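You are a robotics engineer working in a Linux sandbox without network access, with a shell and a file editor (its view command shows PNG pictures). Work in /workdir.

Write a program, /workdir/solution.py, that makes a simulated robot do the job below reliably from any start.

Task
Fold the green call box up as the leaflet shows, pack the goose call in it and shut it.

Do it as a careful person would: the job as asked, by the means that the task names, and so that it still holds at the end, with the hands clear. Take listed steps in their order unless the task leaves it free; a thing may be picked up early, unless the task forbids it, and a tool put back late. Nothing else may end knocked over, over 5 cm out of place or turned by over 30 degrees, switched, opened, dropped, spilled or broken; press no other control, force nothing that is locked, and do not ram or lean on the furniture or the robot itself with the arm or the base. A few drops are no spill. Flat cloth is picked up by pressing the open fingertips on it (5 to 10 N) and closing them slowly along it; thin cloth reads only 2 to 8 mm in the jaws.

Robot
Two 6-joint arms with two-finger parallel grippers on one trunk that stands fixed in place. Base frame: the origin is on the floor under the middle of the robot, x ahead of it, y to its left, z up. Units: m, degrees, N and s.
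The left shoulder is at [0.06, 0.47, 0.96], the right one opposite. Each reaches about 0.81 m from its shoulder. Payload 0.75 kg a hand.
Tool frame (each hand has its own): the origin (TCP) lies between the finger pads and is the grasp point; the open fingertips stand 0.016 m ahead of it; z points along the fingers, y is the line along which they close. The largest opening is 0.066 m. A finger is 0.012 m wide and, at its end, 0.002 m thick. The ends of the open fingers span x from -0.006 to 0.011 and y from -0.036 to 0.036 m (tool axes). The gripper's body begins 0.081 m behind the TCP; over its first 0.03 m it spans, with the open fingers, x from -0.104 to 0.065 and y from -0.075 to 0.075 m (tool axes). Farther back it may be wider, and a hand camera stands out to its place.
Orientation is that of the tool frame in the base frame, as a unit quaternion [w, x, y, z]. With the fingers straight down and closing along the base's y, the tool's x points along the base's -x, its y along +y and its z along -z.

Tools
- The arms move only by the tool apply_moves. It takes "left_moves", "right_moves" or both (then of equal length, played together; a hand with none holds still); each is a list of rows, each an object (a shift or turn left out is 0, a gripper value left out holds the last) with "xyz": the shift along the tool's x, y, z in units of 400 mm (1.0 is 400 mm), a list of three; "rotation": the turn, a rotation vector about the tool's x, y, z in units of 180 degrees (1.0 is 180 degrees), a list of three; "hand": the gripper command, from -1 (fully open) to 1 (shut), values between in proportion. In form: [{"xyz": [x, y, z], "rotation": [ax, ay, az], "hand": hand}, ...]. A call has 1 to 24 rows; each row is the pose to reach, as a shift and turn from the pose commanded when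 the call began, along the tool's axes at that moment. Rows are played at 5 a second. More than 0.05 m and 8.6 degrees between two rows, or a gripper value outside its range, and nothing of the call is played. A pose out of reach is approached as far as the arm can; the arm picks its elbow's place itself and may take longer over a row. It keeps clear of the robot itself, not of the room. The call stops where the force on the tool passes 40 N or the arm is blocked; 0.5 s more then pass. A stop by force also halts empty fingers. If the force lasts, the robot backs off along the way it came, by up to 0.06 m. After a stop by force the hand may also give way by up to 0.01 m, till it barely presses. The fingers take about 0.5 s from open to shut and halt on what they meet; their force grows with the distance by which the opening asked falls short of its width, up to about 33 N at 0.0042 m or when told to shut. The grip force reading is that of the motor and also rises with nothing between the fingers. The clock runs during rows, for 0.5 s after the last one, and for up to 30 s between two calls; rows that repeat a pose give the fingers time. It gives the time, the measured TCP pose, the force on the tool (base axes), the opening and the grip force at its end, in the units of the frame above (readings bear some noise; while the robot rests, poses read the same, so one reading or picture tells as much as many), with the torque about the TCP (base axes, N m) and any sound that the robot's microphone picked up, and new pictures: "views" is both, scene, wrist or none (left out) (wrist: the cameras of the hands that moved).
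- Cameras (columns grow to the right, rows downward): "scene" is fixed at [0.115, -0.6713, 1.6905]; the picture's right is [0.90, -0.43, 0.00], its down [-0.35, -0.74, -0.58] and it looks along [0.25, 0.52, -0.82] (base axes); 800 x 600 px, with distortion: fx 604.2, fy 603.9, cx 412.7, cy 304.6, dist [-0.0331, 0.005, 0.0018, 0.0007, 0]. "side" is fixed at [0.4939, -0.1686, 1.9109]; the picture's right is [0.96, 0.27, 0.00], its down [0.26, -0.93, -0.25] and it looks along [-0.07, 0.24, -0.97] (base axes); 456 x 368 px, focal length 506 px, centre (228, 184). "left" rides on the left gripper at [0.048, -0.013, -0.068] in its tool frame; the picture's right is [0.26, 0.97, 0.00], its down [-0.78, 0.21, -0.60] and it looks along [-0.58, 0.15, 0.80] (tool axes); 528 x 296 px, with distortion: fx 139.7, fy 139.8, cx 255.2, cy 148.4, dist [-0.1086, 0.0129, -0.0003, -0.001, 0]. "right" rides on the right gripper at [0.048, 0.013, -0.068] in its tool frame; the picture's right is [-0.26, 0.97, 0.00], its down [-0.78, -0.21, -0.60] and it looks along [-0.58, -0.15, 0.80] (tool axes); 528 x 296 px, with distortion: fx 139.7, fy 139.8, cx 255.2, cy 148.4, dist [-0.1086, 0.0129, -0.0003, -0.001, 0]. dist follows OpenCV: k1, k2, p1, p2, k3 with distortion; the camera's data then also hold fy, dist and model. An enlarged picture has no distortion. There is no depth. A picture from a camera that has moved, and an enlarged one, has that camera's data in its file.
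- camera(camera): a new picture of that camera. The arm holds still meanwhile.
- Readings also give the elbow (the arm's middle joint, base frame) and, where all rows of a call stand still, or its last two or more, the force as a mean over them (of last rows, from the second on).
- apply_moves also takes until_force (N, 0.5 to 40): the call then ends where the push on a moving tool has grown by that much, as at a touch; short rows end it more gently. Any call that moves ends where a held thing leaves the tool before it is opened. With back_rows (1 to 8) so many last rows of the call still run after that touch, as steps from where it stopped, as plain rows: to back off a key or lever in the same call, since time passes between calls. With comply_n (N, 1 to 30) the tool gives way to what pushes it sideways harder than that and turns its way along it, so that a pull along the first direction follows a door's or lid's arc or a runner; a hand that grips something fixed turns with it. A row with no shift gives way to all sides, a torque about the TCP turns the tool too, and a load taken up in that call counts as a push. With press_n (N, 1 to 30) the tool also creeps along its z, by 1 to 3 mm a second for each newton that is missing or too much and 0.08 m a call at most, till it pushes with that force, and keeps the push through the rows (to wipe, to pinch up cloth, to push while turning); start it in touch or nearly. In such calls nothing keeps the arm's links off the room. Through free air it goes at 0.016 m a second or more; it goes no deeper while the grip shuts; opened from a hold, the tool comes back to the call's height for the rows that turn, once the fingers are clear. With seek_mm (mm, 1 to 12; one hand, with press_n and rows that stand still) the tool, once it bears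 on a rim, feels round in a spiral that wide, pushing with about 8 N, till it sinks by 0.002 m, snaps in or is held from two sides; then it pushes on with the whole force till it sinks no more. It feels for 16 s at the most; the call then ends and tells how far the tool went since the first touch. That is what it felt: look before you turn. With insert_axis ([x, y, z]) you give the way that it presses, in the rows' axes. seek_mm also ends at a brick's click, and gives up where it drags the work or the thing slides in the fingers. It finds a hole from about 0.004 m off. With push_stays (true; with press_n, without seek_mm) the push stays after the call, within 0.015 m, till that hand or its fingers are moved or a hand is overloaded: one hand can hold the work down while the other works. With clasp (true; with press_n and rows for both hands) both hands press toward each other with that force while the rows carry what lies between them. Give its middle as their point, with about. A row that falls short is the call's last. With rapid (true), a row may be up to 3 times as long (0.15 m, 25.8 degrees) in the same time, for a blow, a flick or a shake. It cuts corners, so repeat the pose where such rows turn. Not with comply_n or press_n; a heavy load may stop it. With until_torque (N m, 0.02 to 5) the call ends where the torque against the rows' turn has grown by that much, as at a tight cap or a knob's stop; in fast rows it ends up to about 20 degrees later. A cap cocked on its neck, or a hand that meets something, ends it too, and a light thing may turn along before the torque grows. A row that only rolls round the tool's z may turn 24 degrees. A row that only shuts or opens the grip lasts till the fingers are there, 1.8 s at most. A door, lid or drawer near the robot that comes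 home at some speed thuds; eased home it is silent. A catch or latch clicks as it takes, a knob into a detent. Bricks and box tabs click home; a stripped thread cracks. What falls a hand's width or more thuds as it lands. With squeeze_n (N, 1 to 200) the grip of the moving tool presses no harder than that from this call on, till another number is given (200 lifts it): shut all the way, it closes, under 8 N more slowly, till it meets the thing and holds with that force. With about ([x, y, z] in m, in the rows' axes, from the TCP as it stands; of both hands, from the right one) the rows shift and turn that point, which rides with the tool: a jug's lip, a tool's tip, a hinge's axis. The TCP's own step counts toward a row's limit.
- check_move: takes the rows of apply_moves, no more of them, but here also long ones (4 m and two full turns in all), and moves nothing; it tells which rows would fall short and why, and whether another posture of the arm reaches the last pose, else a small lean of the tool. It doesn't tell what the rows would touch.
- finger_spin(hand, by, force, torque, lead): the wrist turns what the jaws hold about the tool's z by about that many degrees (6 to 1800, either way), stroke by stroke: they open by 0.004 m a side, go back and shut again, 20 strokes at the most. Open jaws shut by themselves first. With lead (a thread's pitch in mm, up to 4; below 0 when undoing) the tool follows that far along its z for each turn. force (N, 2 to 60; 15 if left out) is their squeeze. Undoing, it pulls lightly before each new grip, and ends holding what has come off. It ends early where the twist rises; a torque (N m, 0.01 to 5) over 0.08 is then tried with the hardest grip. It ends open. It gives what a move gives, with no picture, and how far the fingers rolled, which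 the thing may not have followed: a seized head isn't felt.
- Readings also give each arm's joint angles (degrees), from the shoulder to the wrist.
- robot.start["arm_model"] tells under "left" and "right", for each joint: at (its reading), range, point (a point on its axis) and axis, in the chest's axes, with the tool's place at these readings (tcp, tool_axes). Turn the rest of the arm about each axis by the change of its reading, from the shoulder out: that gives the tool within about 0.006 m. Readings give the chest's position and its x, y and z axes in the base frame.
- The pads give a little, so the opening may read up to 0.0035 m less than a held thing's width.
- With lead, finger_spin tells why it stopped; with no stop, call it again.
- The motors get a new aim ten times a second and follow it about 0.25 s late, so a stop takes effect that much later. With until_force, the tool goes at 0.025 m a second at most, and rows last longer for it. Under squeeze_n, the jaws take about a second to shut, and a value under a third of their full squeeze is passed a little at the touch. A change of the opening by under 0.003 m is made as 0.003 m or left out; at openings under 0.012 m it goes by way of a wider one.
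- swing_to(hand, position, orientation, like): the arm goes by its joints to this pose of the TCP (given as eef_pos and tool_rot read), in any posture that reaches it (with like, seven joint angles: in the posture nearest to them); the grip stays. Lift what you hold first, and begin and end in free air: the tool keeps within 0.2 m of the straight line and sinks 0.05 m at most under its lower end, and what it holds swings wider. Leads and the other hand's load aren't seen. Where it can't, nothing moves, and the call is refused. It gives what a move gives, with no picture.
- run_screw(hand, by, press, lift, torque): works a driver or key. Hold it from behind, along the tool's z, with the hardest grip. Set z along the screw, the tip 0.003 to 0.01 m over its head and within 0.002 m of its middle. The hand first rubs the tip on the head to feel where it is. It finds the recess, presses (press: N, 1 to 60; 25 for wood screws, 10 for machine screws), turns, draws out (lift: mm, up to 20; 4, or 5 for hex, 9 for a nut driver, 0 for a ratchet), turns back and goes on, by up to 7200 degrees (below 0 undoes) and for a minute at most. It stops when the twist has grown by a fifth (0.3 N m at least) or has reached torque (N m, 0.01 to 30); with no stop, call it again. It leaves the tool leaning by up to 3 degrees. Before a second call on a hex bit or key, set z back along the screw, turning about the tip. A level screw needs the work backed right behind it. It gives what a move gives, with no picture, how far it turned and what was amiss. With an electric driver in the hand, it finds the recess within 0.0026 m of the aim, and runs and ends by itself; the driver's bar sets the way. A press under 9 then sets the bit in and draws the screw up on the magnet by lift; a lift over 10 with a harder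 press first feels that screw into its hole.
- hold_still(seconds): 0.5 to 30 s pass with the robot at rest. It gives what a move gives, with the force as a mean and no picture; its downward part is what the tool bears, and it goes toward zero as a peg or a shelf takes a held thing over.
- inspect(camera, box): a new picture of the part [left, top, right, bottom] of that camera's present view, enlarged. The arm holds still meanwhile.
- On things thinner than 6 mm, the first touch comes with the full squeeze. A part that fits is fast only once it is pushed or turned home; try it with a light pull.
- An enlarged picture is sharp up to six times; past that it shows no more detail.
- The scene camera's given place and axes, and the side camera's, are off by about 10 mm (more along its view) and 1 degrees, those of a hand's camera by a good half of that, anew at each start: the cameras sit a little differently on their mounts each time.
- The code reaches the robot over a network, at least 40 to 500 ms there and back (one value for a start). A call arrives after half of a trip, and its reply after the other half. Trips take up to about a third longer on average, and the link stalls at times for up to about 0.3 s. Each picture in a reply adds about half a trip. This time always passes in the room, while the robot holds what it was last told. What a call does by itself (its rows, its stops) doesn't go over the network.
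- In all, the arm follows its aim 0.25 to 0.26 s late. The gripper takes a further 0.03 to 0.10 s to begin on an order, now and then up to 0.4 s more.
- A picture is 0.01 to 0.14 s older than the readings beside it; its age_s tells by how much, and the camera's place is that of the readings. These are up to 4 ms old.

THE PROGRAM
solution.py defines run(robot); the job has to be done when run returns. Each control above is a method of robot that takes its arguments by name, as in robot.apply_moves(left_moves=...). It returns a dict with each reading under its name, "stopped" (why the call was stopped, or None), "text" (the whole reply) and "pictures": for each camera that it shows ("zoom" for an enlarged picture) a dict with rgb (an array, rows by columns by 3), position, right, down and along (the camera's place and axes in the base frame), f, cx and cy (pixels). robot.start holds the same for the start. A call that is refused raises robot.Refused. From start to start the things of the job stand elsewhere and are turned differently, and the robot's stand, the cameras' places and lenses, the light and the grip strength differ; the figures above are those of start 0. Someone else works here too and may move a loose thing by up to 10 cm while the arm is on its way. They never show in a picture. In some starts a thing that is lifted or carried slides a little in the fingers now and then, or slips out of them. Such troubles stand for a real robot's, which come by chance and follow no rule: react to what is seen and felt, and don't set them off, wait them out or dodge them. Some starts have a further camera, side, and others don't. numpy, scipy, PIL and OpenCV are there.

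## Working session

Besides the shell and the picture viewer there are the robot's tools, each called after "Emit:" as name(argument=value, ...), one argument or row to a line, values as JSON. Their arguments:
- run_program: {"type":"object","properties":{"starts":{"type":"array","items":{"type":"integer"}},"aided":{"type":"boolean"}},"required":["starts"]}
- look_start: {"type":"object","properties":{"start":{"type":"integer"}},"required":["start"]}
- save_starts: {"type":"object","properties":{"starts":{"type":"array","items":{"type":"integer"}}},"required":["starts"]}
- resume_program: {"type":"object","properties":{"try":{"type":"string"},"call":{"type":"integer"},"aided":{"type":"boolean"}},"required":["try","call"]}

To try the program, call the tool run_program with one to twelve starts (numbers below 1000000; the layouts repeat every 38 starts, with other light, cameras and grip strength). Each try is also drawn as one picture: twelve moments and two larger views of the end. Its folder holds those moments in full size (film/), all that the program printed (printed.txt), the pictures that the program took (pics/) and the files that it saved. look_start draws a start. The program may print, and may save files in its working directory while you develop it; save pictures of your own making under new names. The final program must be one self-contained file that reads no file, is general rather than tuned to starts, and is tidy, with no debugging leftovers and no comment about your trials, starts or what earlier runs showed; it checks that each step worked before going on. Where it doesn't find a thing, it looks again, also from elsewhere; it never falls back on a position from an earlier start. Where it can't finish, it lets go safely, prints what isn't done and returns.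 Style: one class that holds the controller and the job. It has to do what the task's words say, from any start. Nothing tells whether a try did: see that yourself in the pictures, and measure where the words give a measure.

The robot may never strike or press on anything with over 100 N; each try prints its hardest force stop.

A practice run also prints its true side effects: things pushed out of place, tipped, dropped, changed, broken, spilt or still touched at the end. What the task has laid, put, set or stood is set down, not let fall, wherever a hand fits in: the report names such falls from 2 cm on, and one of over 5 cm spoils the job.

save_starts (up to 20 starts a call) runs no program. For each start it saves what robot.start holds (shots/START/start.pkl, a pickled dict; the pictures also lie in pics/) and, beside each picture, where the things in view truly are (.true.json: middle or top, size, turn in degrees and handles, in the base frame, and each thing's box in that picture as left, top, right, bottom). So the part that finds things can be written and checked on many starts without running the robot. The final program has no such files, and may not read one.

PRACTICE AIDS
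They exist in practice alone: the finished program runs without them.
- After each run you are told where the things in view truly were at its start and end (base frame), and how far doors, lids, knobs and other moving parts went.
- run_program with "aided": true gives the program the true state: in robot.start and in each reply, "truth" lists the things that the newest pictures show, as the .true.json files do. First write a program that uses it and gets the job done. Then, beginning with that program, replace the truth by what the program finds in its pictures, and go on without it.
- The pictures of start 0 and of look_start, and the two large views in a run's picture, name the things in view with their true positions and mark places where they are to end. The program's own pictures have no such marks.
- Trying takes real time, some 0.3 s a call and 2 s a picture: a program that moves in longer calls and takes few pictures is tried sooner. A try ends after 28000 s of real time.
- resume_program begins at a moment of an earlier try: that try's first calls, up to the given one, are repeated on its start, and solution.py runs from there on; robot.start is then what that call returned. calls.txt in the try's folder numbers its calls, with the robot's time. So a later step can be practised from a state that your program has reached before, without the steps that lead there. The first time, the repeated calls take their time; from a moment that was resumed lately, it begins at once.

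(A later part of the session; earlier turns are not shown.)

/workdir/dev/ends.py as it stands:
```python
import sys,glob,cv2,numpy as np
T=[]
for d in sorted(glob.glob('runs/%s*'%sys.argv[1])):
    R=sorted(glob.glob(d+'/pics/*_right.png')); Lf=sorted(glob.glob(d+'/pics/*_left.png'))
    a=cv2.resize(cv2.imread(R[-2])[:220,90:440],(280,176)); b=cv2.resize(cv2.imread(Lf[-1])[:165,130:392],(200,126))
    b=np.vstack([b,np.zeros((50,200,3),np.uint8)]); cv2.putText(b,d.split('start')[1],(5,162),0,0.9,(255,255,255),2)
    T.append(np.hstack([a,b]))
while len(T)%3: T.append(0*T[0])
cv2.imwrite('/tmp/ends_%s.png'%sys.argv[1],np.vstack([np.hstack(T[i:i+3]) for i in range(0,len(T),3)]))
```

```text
truly, at the start (base frame, m): green call box middle [0.299, 0.061, 0.741], turned -113.0 degrees; goose call middle [0.377, -0.327, 0.756], turned -126.0 degrees; green call box inside top [0.303, 0.06, 0.743], turned -113.0 degrees; green call box right lid wing middle [0.407, -0.102, 0.741], turned to 0.0 degrees (shut 90.0, open 0.0); green call box right back ear middle [0.328, -0.078, 0.741], turned to 0.0 degrees (shut 90.0, open 0.0); green call box left outer wall middle [0.349, 0.18, 0.741], turned to -0.0 degrees (shut 90.0, open 0.0); green call box right inner wall middle [0.223, -0.119, 0.741], turned to -0.0 degrees (shut 90.0, open 0.0); green call box right wall top middle [0.236, -0.089, 0.741], turned to -0.0 degrees (shut 90.0, open 0.0); green call box left back ear middle [0.418, 0.139, 0.741], turned to 0.0 degrees (shut 90.0, open 0.0); green call box right outer wall middle [0.249, -0.058, 0.741], turned to -0.0 degrees (shut 90.0, open 0.0); green call box back wall middle [0.375, 0.03, 0.741], turned to -0.0 degrees (shut 90.0, open 0.0); green call box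 left wall top middle [0.362, 0.212, 0.741], turned to -0.0 degrees (shut 90.0, open 0.0); green call box left front ear middle [0.27, 0.201, 0.741], turned to -0.0 degrees (shut 90.0, open 0.0); green call box front wall middle [0.223, 0.093, 0.741], turned to 0.0 degrees (shut 90.0, open 0.0); green call box lid middle [0.449, -0.001, 0.741], turned to -0.0 degrees (shut 90.0, open 0.0); green call box left inner wall middle [0.374, 0.242, 0.741], turned to -0.0 degrees (shut 90.0, open 0.0)
truly, at the end (base frame, m): green call box middle [0.355, 0.015, 0.741], turned -90.0 degrees; green call box right wall top middle [0.355, -0.08, 0.802], turned to 93.3 degrees (shut 90.0, open 0.0); green call box left wall top middle [0.354, 0.11, 0.802], turned to 92.2 degrees (shut 90.0, open 0.0); green call box right outer wall middle [0.355, -0.084, 0.772], turned to 89.6 degrees (shut 90.0, open 0.0); green call box left outer wall middle [0.354, 0.114, 0.772], turned to 89.6 degrees (shut 90.0, open 0.0); green call box right inner wall middle [0.355, -0.076, 0.772], turned to 86.0 degrees (shut 90.0, open 0.0); green call box right lid wing middle [0.356, -0.07, 0.778], turned to 95.9 degrees (shut 90.0, open 0.0); green call box left inner wall middle [0.354, 0.106, 0.773], turned to 87.2 degrees (shut 90.0, open 0.0); green call box lid middle [0.355, 0.015, 0.8], turned to 91.5 degrees (shut 90.0, open 0.0); green call box front wall middle [0.303, 0.015, 0.772], turned to 89.2 degrees (shut 90.0, open 0.0); green call box back wall middle [0.406, 0.015, 0.772], turned to 91.2 degrees (shut 90.0, open 0.0); leaflet middle [0.716, -0.008, 0.873], turned -87.0 degrees
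truly, parts that move: green call box right lid wing turns from 90 (shut) to 0 (open) degrees: 0 at the start, 0 to 163 on the way, 95.9 at the end; green call box right back ear turns from 90 (shut) to 0 (open) degrees: 0 at the start, -42.4 to 162.6 on the way, 89.5 at the end; green call box left outer wall turns from 90 (shut) to 0 (open) degrees: -0 at the start, -0 to 90.7 on the way, 89.6 at the end; green call box right inner wall turns from 90 (shut) to 0 (open) degrees: -0 at the start, -0.1 to 109.1 on the way, 86 at the end; green call box right wall top turns from 90 (shut) to 0 (open) degrees: -0 at the start, -0 to 98.6 on the way, 93.3 at the end; green call box left back ear turns from 90 (shut) to 0 (open) degrees: 0 at the start, -42.4 to 163.8 on the way, 89.4 at the end; green call box right outer wall turns from 90 (shut) to 0 (open) degrees: -0 at the start, -0.1 to 90.6 on the way, 89.6 at the end; green call box back wall turns from 90 (shut) to 0 (open) degrees: -0 at the start, -0.4 to 151.6 on the way, 91.2 at the end
The box is folded, packed and shut.

start 196441: the program ran to its end; ended at 807 s after 364 calls; force stops 1, the hardest at 40 N; side effects: none; picture: runs/090_start196441/film.png
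truly, at the start (base frame, m): green call box middle [0.374, 0.097, 0.741], turned -122.0 degrees; goose call middle [0.503, -0.171, 0.756], turned 124.0 degrees; green call box inside top [0.377, 0.095, 0.743], turned -122.0 degrees; green call box right back ear middle [0.38, -0.046, 0.741], turned to 0.0 degrees (shut 90.0, open 0.0); green call box right wall top middle [0.288, -0.042, 0.741], turned to -0.0 degrees (shut 90.0, open 0.0); green call box right inner wall middle [0.27, -0.07, 0.741], turned to -0.0 degrees (shut 90.0, open 0.0); green call box right outer wall middle [0.305, -0.013, 0.741], turned to -0.0 degrees (shut 90.0, open 0.0); green call box right lid wing middle [0.454, -0.082, 0.741], turned to 0.0 degrees (shut 90.0, open 0.0); green call box right front ear middle [0.243, 0.039, 0.741], turned to -0.0 degrees (shut 90.0, open 0.0); green call box back wall middle [0.443, 0.053, 0.741], turned to -0.0 degrees (shut 90.0, open 0.0); green call box front wall middle [0.304, 0.14, 0.741], turned to 0.0 degrees (shut 90.0, open 0.0); green call box left front ear middle [0.367, 0.239, 0.741], turned to -0.0 degrees (shut 90.0, open 0.0); green call box lid middle [0.512, 0.011, 0.741], turned to -0.0 degrees (shut 90.0, open 0.0); green call box left outer wall middle [0.442, 0.206, 0.741], turned to -0.0 degrees (shut 90.0, open 0.0); green call box left wall top middle [0.46, 0.235, 0.741], turned to -0.0 degrees (shut 90.0, open 0.0); green call box tuck flap middle [0.577, -0.03, 0.741], turned to -0.0 degrees (shut 90.0, open 0.0)
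truly, at the end (base frame, m): green call box right wall top middle [0.357, -0.08, 0.802], turned to 93.3 degrees (shut 90.0, open 0.0); green call box left wall top middle [0.357, 0.111, 0.802], turned to 92.0 degrees (shut 90.0, open 0.0); green call box right outer wall middle [0.357, -0.083, 0.772], turned to 89.6 degrees (shut 90.0, open 0.0); green call box left outer wall middle [0.357, 0.114, 0.772], turned to 89.6 degrees (shut 90.0, open 0.0); green call box right inner wall middle [0.357, -0.076, 0.772], turned to 86.0 degrees (shut 90.0, open 0.0); green call box left inner wall middle [0.357, 0.107, 0.773], turned to 87.3 degrees (shut 90.0, open 0.0); green call box lid middle [0.357, 0.015, 0.8], turned to 91.5 degrees (shut 90.0, open 0.0); green call box front wall middle [0.305, 0.015, 0.772], turned to 89.2 degrees (shut 90.0, open 0.0); green call box back wall middle [0.408, 0.015, 0.772], turned to 91.2 degrees (shut 90.0, open 0.0)
truly, parts that move: green call box right back ear turns from 90 (shut) to 0 (open) degrees: 0 at the start, -33 to 163.6 on the way, 89.8 at the end; green call box right wall top turns from 90 (shut) to 0 (open) degrees: -0 at the start, -0 to 98.7 on the way, 93.3 at the end; green call box right inner wall turns from 90 (shut) to 0 (open) degrees: -0 at the start, -0.1 to 107.4 on the way, 86 at the end; green call box right outer wall turns from 90 (shut) to 0 (open) degrees: -0 at the start, -0.1 to 90.6 on the way, 89.6 at the end; green call box right lid wing turns from 90 (shut) to 0 (open) degrees: 0 at the start, -0.5 to 163.3 on the way, 95.7 at the end; green call box right front ear turns from 90 (shut) to 0 (open) degrees: -0 at the start, -29.9 to 172 on the way, 89.9 at the end; green call box back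 wall turns from 90 (shut) to 0 (open) degrees: -0 at the start, -0.3 to 149.4 on the way, 91.2 at the end; green call box front wall turns from 90 (shut) to 0 (open) degrees: 0 at the start, 0 to 148.9 on the way, 89.2 at the end
The box is folded, packed and shut.

start 464077: the program ran to its end; ended at 740 s after 373 calls; force stops 0; side effects: none; picture: runs/090_start464077/film.png
truly, at the start (base frame, m): green call box middle [0.341, 0.03, 0.741], turned -77.0 degrees; goose call middle [0.399, -0.267, 0.756], turned -80.0 degrees; green call box inside top [0.345, 0.03, 0.743], turned -77.0 degrees; green call box left outer wall middle [0.311, 0.155, 0.741], turned to -0.0 degrees (shut 90.0, open 0.0); green call box left back ear middle [0.392, 0.162, 0.741], turned to 0.0 degrees (shut 90.0, open 0.0); green call box left wall top middle [0.304, 0.188, 0.741], turned to -0.0 degrees (shut 90.0, open 0.0); green call box right inner wall middle [0.387, -0.161, 0.741], turned to -0.0 degrees (shut 90.0, open 0.0); green call box right wall top middle [0.379, -0.129, 0.741], turned to -0.0 degrees (shut 90.0, open 0.0); green call box left front ear middle [0.236, 0.125, 0.741], turned to -0.0 degrees (shut 90.0, open 0.0); green call box back wall middle [0.421, 0.049, 0.741], turned to -0.0 degrees (shut 90.0, open 0.0); green call box left inner wall middle [0.296, 0.22, 0.741], turned to -0.0 degrees (shut 90.0, open 0.0); green call box right outer wall middle [0.371, -0.096, 0.741], turned to -0.0 degrees (shut 90.0, open 0.0); green call box front wall middle [0.262, 0.011, 0.741], turned to 0.0 degrees (shut 90.0, open 0.0); green call box right front ear middle [0.29, -0.103, 0.741], turned to -0.0 degrees (shut 90.0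, open 0.0); green call box left lid wing middle [0.474, 0.173, 0.741], turned to 0.0 degrees (shut 90.0, open 0.0); green call box right back ear middle [0.447, -0.066, 0.741], turned to 0.0 degrees (shut 90.0, open 0.0)
truly, at the end (base frame, m): green call box middle [0.362, 0.014, 0.741], turned -92.0 degrees; green call box right wall top middle [0.359, -0.081, 0.802], turned to 94.1 degrees (shut 90.0, open 0.0); green call box left wall top middle [0.364, 0.109, 0.802], turned to 91.3 degrees (shut 90.0, open 0.0); green call box right outer wall middle [0.359, -0.085, 0.772], turned to 89.6 degrees (shut 90.0, open 0.0); green call box left outer wall middle [0.364, 0.112, 0.772], turned to 89.5 degrees (shut 90.0, open 0.0); green call box right inner wall middle [0.359, -0.077, 0.772], turned to 85.3 degrees (shut 90.0, open 0.0); green call box right lid wing middle [0.361, -0.071, 0.778], turned to 95.5 degrees (shut 90.0, open 0.0); green call box left inner wall middle [0.364, 0.105, 0.773], turned to 88.1 degrees (shut 90.0, open 0.0); green call box lid middle [0.362, 0.014, 0.8], turned to 91.5 degrees (shut 90.0, open 0.0); green call box front wall middle [0.31, 0.015, 0.772], turned to 89.2 degrees (shut 90.0, open 0.0); green call box back wall middle [0.413, 0.013, 0.772], turned to 91.2 degrees (shut 90.0, open 0.0)
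truly, parts that move: green call box left outer wall turns from 90 (shut) to 0 (open) degrees: -0 at the start, -0 to 90.8 on the way, 89.5 at the end; green call box left back ear turns from 90 (shut) to 0 (open) degrees: 0 at the start, -27.8 to 163.6 on the way, 89.5 at the end; green call box left wall top turns from 90 (shut) to 0 (open) degrees: -0 at the start, -0.1 to 96.8 on the way, 91.3 at the end; green call box right inner wall turns from 90 (shut) to 0 (open) degrees: -0 at the start, -0.1 to 109.2 on the way, 85.3 at the end; green call box right wall top turns from 90 (shut) to 0 (open) degrees: -0 at the start, -0.1 to 98.8 on the way, 94.1 at the end; green call box left front ear turns from 90 (shut) to 0 (open) degrees: -0 at the start, -27.8 to 172 on the way, 89.7 at the end; green call box back wall turns from 90 (shut) to 0 (open) degrees: -0 at the start, -0.3 to 148.1 on the way, 91.2 at the end; green call box left inner wall turns from 90 (shut) to 0 (open) degrees: -0 at the start, -0.1 to 108.3 on the way, 88.1 at the end
The box is folded, packed and shut.

start 308165: the program ran to its end; ended at 782 s after 360 calls; force stops 0; side effects: none; picture: runs/090_start308165/film.png
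truly, at the start (base frame, m): green call box middle [0.291, -0.022, 0.741], turned -93.0 degrees; goose call middle [0.361, -0.369, 0.756], turned 69.0 degrees; green call box inside top [0.295, -0.023, 0.743], turned -93.0 degrees; green call box back wall middle [0.373, -0.027, 0.741], turned to -0.0 degrees (shut 90.0, open 0.0); green call box left back ear middle [0.378, 0.09, 0.741], turned to 0.0 degrees (shut 90.0, open 0.0); green call box lid middle [0.453, -0.031, 0.741], turned to -0.0 degrees (shut 90.0, open 0.0); green call box left outer wall middle [0.298, 0.106, 0.741], turned to -0.0 degrees (shut 90.0, open 0.0); green call box right back ear middle [0.365, -0.144, 0.741], turned to 0.0 degrees (shut 90.0, open 0.0); green call box front wall middle [0.21, -0.018, 0.741], turned to 0.0 degrees (shut 90.0, open 0.0); green call box left lid wing middle [0.459, 0.078, 0.741], turned to 0.0 degrees (shut 90.0, open 0.0); green call box right outer wall middle [0.284, -0.151, 0.741], turned to -0.0 degrees (shut 90.0, open 0.0); green call box left wall top middle [0.3, 0.14, 0.741], turned to -0.0 degrees (shut 90.0, open 0.0); green call box right lid wing middle [0.447, -0.141, 0.741], turned to 0.0 degrees (shut 90.0, open 0.0); green call box left front ear middle [0.217, 0.099, 0.741], turned to -0.0 degrees (shut 90.0, open 0.0); green call box tuck flap middle [0.53, -0.036, 0.741], turned to -0.0 degrees (shut 90.0, open 0.0); green call box right wall top middle [0.282, -0.185, 0.741], turned to -0.0 degrees (shut 90.0, open 0.0)
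truly, at the end (base frame, m): green call box right wall top middle [0.355, -0.082, 0.802], turned to 93.7 degrees (shut 90.0, open 0.0); green call box left wall top middle [0.353, 0.108, 0.802], turned to 92.3 degrees (shut 90.0, open 0.0); green call box right outer wall middle [0.355, -0.086, 0.772], turned to 89.6 degrees (shut 90.0, open 0.0); green call box right inner wall middle [0.355, -0.079, 0.772], turned to 85.6 degrees (shut 90.0, open 0.0); green call box right lid wing middle [0.356, -0.072, 0.778], turned to 95.8 degrees (shut 90.0, open 0.0); green call box left outer wall middle [0.353, 0.111, 0.772], turned to 89.6 degrees (shut 90.0, open 0.0); green call box left inner wall middle [0.353, 0.104, 0.773], turned to 87.1 degrees (shut 90.0, open 0.0); green call box lid middle [0.354, 0.013, 0.8], turned to 91.5 degrees (shut 90.0, open 0.0); green call box front wall middle [0.302, 0.012, 0.772], turned to 89.2 degrees (shut 90.0, open 0.0); green call box back wall middle [0.405, 0.013, 0.772], turned to 91.2 degrees (shut 90.0, open 0.0); leaflet middle [0.677, 0.034, 0.873], turned -91.0 degrees
truly, parts that move: green call box back wall turns from 90 (shut) to 0 (open) degrees: -0 at the start, -0.4 to 148.6 on the way, 91.2 at the end; green call box left back ear turns from 90 (shut) to 0 (open) degrees: 0 at the start, -29.6 to 160.5 on the way, 89.5 at the end; green call box lid turns from 90 (shut) to 0 (open) degrees: -0 at the start, -91.2 to 91.5 on the way, 91.5 at the end; green call box left outer wall turns from 90 (shut) to 0 (open) degrees: -0 at the start, -0.1 to 90.8 on the way, 89.6 at the end; green call box right back ear turns from 90 (shut) to 0 (open) degrees: 0 at the start, -29.6 to 164.6 on the way, 89.8 at the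 end; green call box front wall turns from 90 (shut) to 0 (open) degrees: 0 at the start, 0 to 148.9 on the way, 89.2 at the end; green call box left lid wing turns from 90 (shut) to 0 (open) degrees: 0 at the start, -0.1 to 159.2 on the way, 93.6 at the end; green call box right outer wall turns from 90 (shut) to 0 (open) degrees: -0 at the start, -0 to 90.6 on the way, 89.6 at the end
The box is folded, packed and shut.

start 128124: the program ran to its end; ended at 722 s after 362 calls; force stops 0; side effects: none; picture: runs/090_start128124/film.png
truly, at the start (base frame, m): green call box middle [0.296, 0.186, 0.741], turned -69.0 degrees; goose call middle [0.349, -0.154, 0.756], turned -178.0 degrees; green call box inside top [0.3, 0.188, 0.743], turned -69.0 degrees; green call box left lid wing middle [0.41, 0.345, 0.741], turned to 0.0 degrees (shut 90.0, open 0.0); green call box left back ear middle [0.33, 0.324, 0.741], turned to 0.0 degrees (shut 90.0, open 0.0); green call box lid middle [0.448, 0.243, 0.741], turned to -0.0 degrees (shut 90.0, open 0.0); green call box tuck flap middle [0.52, 0.27, 0.741], turned to -0.0 degrees (shut 90.0, open 0.0); green call box back wall middle [0.373, 0.215, 0.741], turned to -0.0 degrees (shut 90.0, open 0.0); green call box right front ear middle [0.262, 0.048, 0.741], turned to -0.0 degrees (shut 90.0, open 0.0); green call box right inner wall middle [0.365, 0.003, 0.741], turned to -0.0 degrees (shut 90.0, open 0.0); green call box right wall top middle [0.353, 0.034, 0.741], turned to -0.0 degrees (shut 90.0, open 0.0); green call box left outer wall middle [0.251, 0.307, 0.741], turned to -0.0 degrees (shut 90.0, open 0.0); green call box left wall top middle [0.239, 0.339, 0.741],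 turned to -0.0 degrees (shut 90.0, open 0.0); green call box right outer wall middle [0.341, 0.065, 0.741], turned to -0.0 degrees (shut 90.0, open 0.0); green call box left inner wall middle [0.228, 0.37, 0.741], turned to -0.0 degrees (shut 90.0, open 0.0); green call box right lid wing middle [0.487, 0.141, 0.741], turned to 0.0 degrees (shut 90.0, open 0.0)
truly, at the end (base frame, m): green call box right wall top middle [0.356, -0.085, 0.802], turned to 94.8 degrees (shut 90.0, open 0.0); green call box left wall top middle [0.358, 0.105, 0.802], turned to 92.1 degrees (shut 90.0, open 0.0); green call box right outer wall middle [0.356, -0.089, 0.772], turned to 89.6 degrees (shut 90.0, open 0.0); green call box right inner wall middle [0.356, -0.082, 0.772], turned to 84.5 degrees (shut 90.0, open 0.0); green call box left outer wall middle [0.358, 0.108, 0.772], turned to 89.6 degrees (shut 90.0, open 0.0); green call box left inner wall middle [0.358, 0.101, 0.773], turned to 87.2 degrees (shut 90.0, open 0.0); green call box left lid wing middle [0.359, 0.095, 0.778], turned to 95.7 degrees (shut 90.0, open 0.0); green call box left back ear middle [0.386, 0.105, 0.77], turned to 89.5 degrees (shut 90.0, open 0.0); green call box lid middle [0.357, 0.01, 0.8], turned to 91.5 degrees (shut 90.0, open 0.0); green call box front wall middle [0.305, 0.01, 0.772], turned to 89.2 degrees (shut 90.0, open 0.0); green call box back wall middle [0.408, 0.009, 0.772], turned to 91.2 degrees (shut 90.0, open 0.0); leaflet middle [0.708, 0.087, 0.873], turned -92.0 degrees
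truly, parts that move: green call box left lid wing turns from 90 (shut) to 0 (open) degrees: 0 at the start, -0.3 to 162.2 on the way, 95.7 at the end; green call box left back ear turns from 90 (shut) to 0 (open) degrees: 0 at the start, -36 to 162.3 on the way, 89.5 at the end; green call box lid turns from 90 (shut) to 0 (open) degrees: -0 at the start, -91.9 to 91.5 on the way, 91.5 at the end; green call box tuck flap turns from 90 (shut) to 0 (open) degrees: -0 at the start, -0 to 126.3 on the way, 88.1 at the end; green call box back wall turns from 90 (shut) to 0 (open) degrees: -0 at the start, -0.4 to 150 on the way, 91.2 at the end; green call box right front ear turns from 90 (shut) to 0 (open) degrees: -0 at the start, -29.2 to 172 on the way, 89.9 at the end; green call box right inner wall turns from 90 (shut) to 0 (open) degrees: -0 at the start, -0.1 to 106.9 on the way, 84.5 at the end; green call box right wall top turns from 90 (shut) to 0 (open) degrees: -0 at the start, -0.1 to 98.4 on the way, 94.8 at the end
The box is folded, packed and shut.

start 715795: the program ran to its end; ended at 732 s after 366 calls; force stops 1, the hardest at 40 N; side effects: none; picture: runs/090_start715795/film.png
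truly, at the start (base frame, m): green call box middle [0.355, 0.16, 0.741], turned -79.0 degrees; goose call middle [0.666, -0.172, 0.756], turned -178.0 degrees; green call box inside top [0.359, 0.161, 0.743], turned -79.0 degrees; green call box front wall middle [0.275, 0.144, 0.741], turned to 0.0 degrees (shut 90.0, open 0.0); green call box left front ear middle [0.254, 0.259, 0.741], turned to -0.0 degrees (shut 90.0, open 0.0); green call box left outer wall middle [0.33, 0.286, 0.741], turned to -0.0 degrees (shut 90.0, open 0.0); green call box back wall middle [0.436, 0.176, 0.741], turned to -0.0 degrees (shut 90.0, open 0.0); green call box left wall top middle [0.324, 0.32, 0.741], turned to -0.0 degrees (shut 90.0, open 0.0); green call box right front ear middle [0.299, 0.029, 0.741], turned to -0.0 degrees (shut 90.0, open 0.0); green call box left back ear middle [0.412, 0.291, 0.741], turned to 0.0 degrees (shut 90.0, open 0.0); green call box right outer wall middle [0.38, 0.033, 0.741], turned to -0.0 degrees (shut 90.0, open 0.0); green call box left inner wall middle [0.317, 0.352, 0.741], turned to -0.0 degrees (shut 90.0, open 0.0); green call box right back ear middle [0.457, 0.06, 0.741], turned to 0.0 degrees (shut 90.0, open 0.0); green call box right wall top middle [0.387, 0.0, 0.741], turned to -0.0 degrees (shut 90.0, open 0.0); green call box lid middle [0.515, 0.191, 0.741], turned to -0.0 degrees (shut 90.0, open 0.0); green call box left lid wing middle [0.494, 0.298, 0.741], turned to 0.0 degrees (shut 90.0, open 0.0)
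truly, at the end (base frame, m): green call box right wall top middle [0.382, -0.057, 0.802], turned to 92.1 degrees (shut 90.0, open 0.0); green call box left wall top middle [0.38, 0.133, 0.802], turned to 93.1 degrees (shut 90.0, open 0.0); green call box right outer wall middle [0.382, -0.06, 0.772], turned to 89.6 degrees (shut 90.0, open 0.0); green call box left outer wall middle [0.38, 0.137, 0.772], turned to 89.6 degrees (shut 90.0, open 0.0); green call box right inner wall middle [0.382, -0.053, 0.773], turned to 87.2 degrees (shut 90.0, open 0.0); green call box left inner wall middle [0.38, 0.13, 0.772], turned to 86.2 degrees (shut 90.0, open 0.0); green call box lid middle [0.381, 0.038, 0.8], turned to 91.5 degrees (shut 90.0, open 0.0); green call box front wall middle [0.329, 0.038, 0.772], turned to 89.2 degrees (shut 90.0, open 0.0); green call box back wall middle [0.432, 0.039, 0.772], turned to 91.2 degrees (shut 90.0, open 0.0); leaflet middle [0.755, 0.386, 0.873], turned -45.0 degrees
truly, parts that move: green call box front wall turns from 90 (shut) to 0 (open) degrees: 0 at the start, 0 to 148.4 on the way, 89.2 at the end; green call box left front ear turns from 90 (shut) to 0 (open) degrees: -0 at the start, -27.8 to 172 on the way, 89.5 at the end; green call box left outer wall turns from 90 (shut) to 0 (open) degrees: -0 at the start, -0 to 90.8 on the way, 89.6 at the end; green call box back wall turns from 90 (shut) to 0 (open) degrees: -0 at the start, -0.3 to 152.9 on the way, 91.2 at the end; green call box left wall top turns from 90 (shut) to 0 (open) degrees: -0 at the start, -0.1 to 98.4 on the way, 93.1 at the end; green call box right front ear turns from 90 (shut) to 0 (open) degrees: -0 at the start, -27.8 to 172 on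 the way, 89.5 at the end; green call box left back ear turns from 90 (shut) to 0 (open) degrees: 0 at the start, -47.3 to 165.7 on the way, 89.5 at the end; green call box right outer wall turns from 90 (shut) to 0 (open) degrees: -0 at the start, -0 to 90.6 on the way, 89.6 at the end
The box is folded, packed and shut.
```

```bash
cd /workdir && cmp solution.py /tmp/solution_089.py && echo same && wc -l solution.py && python3 dev/ends.py 090; ls -la /tmp/ends_090.png
```

```text
same
1550 solution.py
-rw-r--r-- 1 agent agent 1351161 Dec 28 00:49 /tmp/ends_090.png
```

View /tmp/ends_090.png

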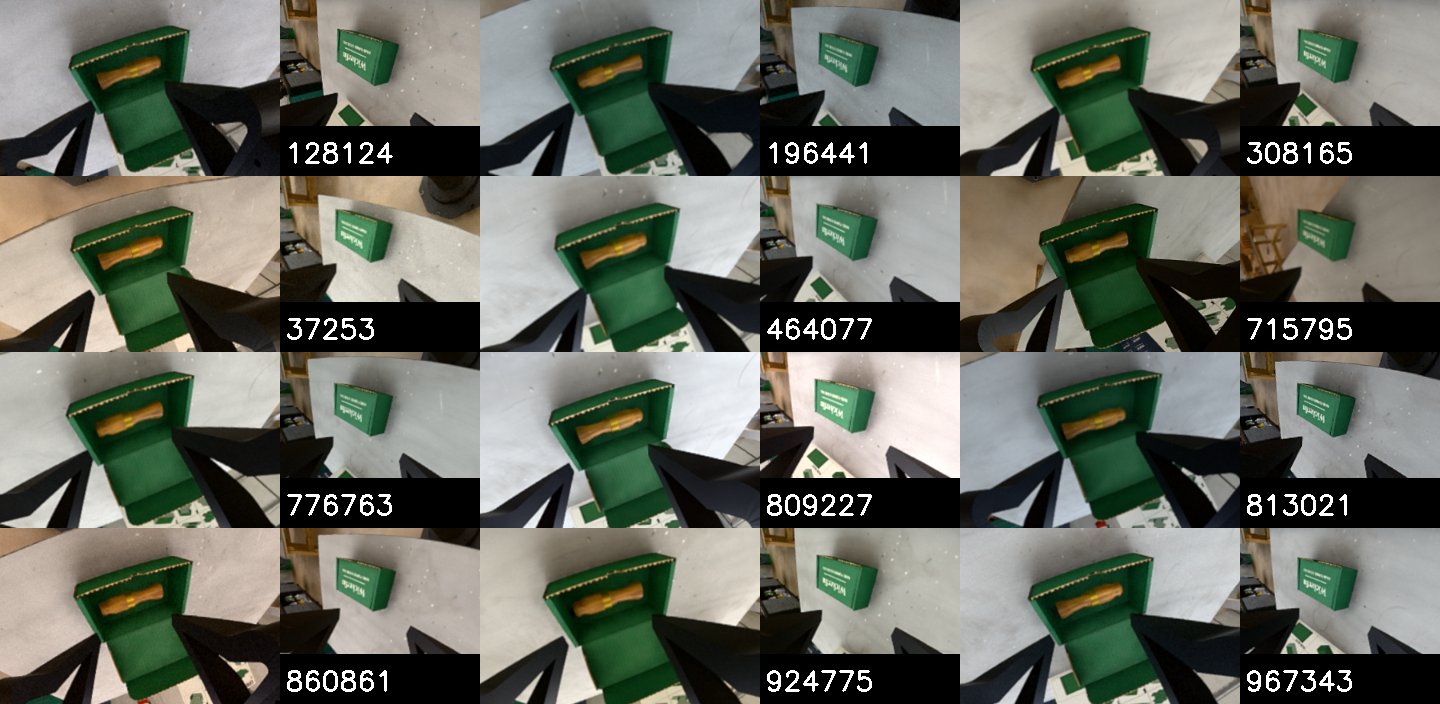

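```bash
cd /workdir && cat dev/ends.py | head -30; ls -d tries/089* tries/090* 2>/dev/null | head -30; ls
```

```text
import sys,glob,cv2,numpy as np
T=[]
for d in sorted(glob.glob('runs/%s*'%sys.argv[1])):
    R=sorted(glob.glob(d+'/pics/*_right.png')); Lf=sorted(glob.glob(d+'/pics/*_left.png'))
    a=cv2.resize(cv2.imread(R[-2])[:220,90:440],(280,176)); b=cv2.resize(cv2.imread(Lf[-1])[:165,130:392],(200,126))
    b=np.vstack([b,np.zeros((50,200,3),np.uint8)]); cv2.putText(b,d.split('start')[1],(5,162),0,0.9,(255,255,255),2)
    T.append(np.hstack([a,b]))
while len(T)%3: T.append(0*T[0])
cv2.imwrite('/tmp/ends_%s.png'%sys.argv[1],np.vstack([np.hstack(T[i:i+3]) for i in range(0,len(T),3)]))
dev
out
pics
runs
shots
solution.py
src
start0
```

```bash
cd /workdir && grep -n "print(" solution.py
```

```text
1543:            print('The box is folded, packed and shut.')
1545:            print('Not done: %s (%s).' % (', '.join(step[0] for step in todo), trouble))
```

```bash
cd /workdir && for d in runs/089* runs/090*; do echo "$d | $(tr '\n' ' ' < $d/printed.txt | cut -c1-120) | calls $(wc -l < $d/calls.txt)"; done; d=$(ls -d runs/090* | head -1); ls $d; head -5 $d/calls.txt | cut -c1-250; grep -il -E "slip|thud|left the tool|leaves the tool" runs/089*/*.txt runs/090*/*.txt
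```

```text
runs/089_start145 | The box is folded, packed and shut.  | calls 367
runs/089_start146 | The box is folded, packed and shut.  | calls 383
runs/089_start147 | The box is folded, packed and shut.  | calls 417
runs/089_start148 | The box is folded, packed and shut.  | calls 363
runs/089_start149 | The box is folded, packed and shut.  | calls 361
runs/089_start150 | The box is folded, packed and shut.  | calls 381
runs/089_start151 | The box is folded, packed and shut.  | calls 351
runs/089_start152 | The box is folded, packed and shut.  | calls 364
runs/089_start153 | The box is folded, packed and shut.  | calls 372
runs/089_start154 | The box is folded, packed and shut.  | calls 372
runs/089_start155 | The box is folded, packed and shut.  | calls 343
runs/089_start156 | The box is folded, packed and shut.  | calls 361
runs/090_start128124 | The box is folded, packed and shut.  | calls 362
runs/090_start196441 | The box is folded, packed and shut.  | calls 364
runs/090_start308165 | The box is folded, packed and shut.  | calls 360
runs/090_start37253 | The box is folded, packed and shut.  | calls 366
runs/090_start464077 | The box is folded, packed and shut.  | calls 373
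runs/090_start715795 | The box is folded, packed and shut.  | calls 366
runs/090_start776763 | The box is folded, packed and shut.  | calls 377
runs/090_start809227 | The box is folded, packed and shut.  | calls 372
runs/090_start813021 | The box is folded, packed and shut.  | calls 353
runs/090_start860861 | The box is folded, packed and shut.  | calls 405
runs/090_start924775 | The box is folded, packed and shut.  | calls 355
runs/090_start967343 | The box is folded, packed and shut.  | calls 365
calls.txt
film
film.png
pics
printed.txt
solution.py
1 0.9 s swing_to
2 1.7 s swing_to
3 3.5 s apply_moves
4 3.6 s camera
5 3.8 s camera
```

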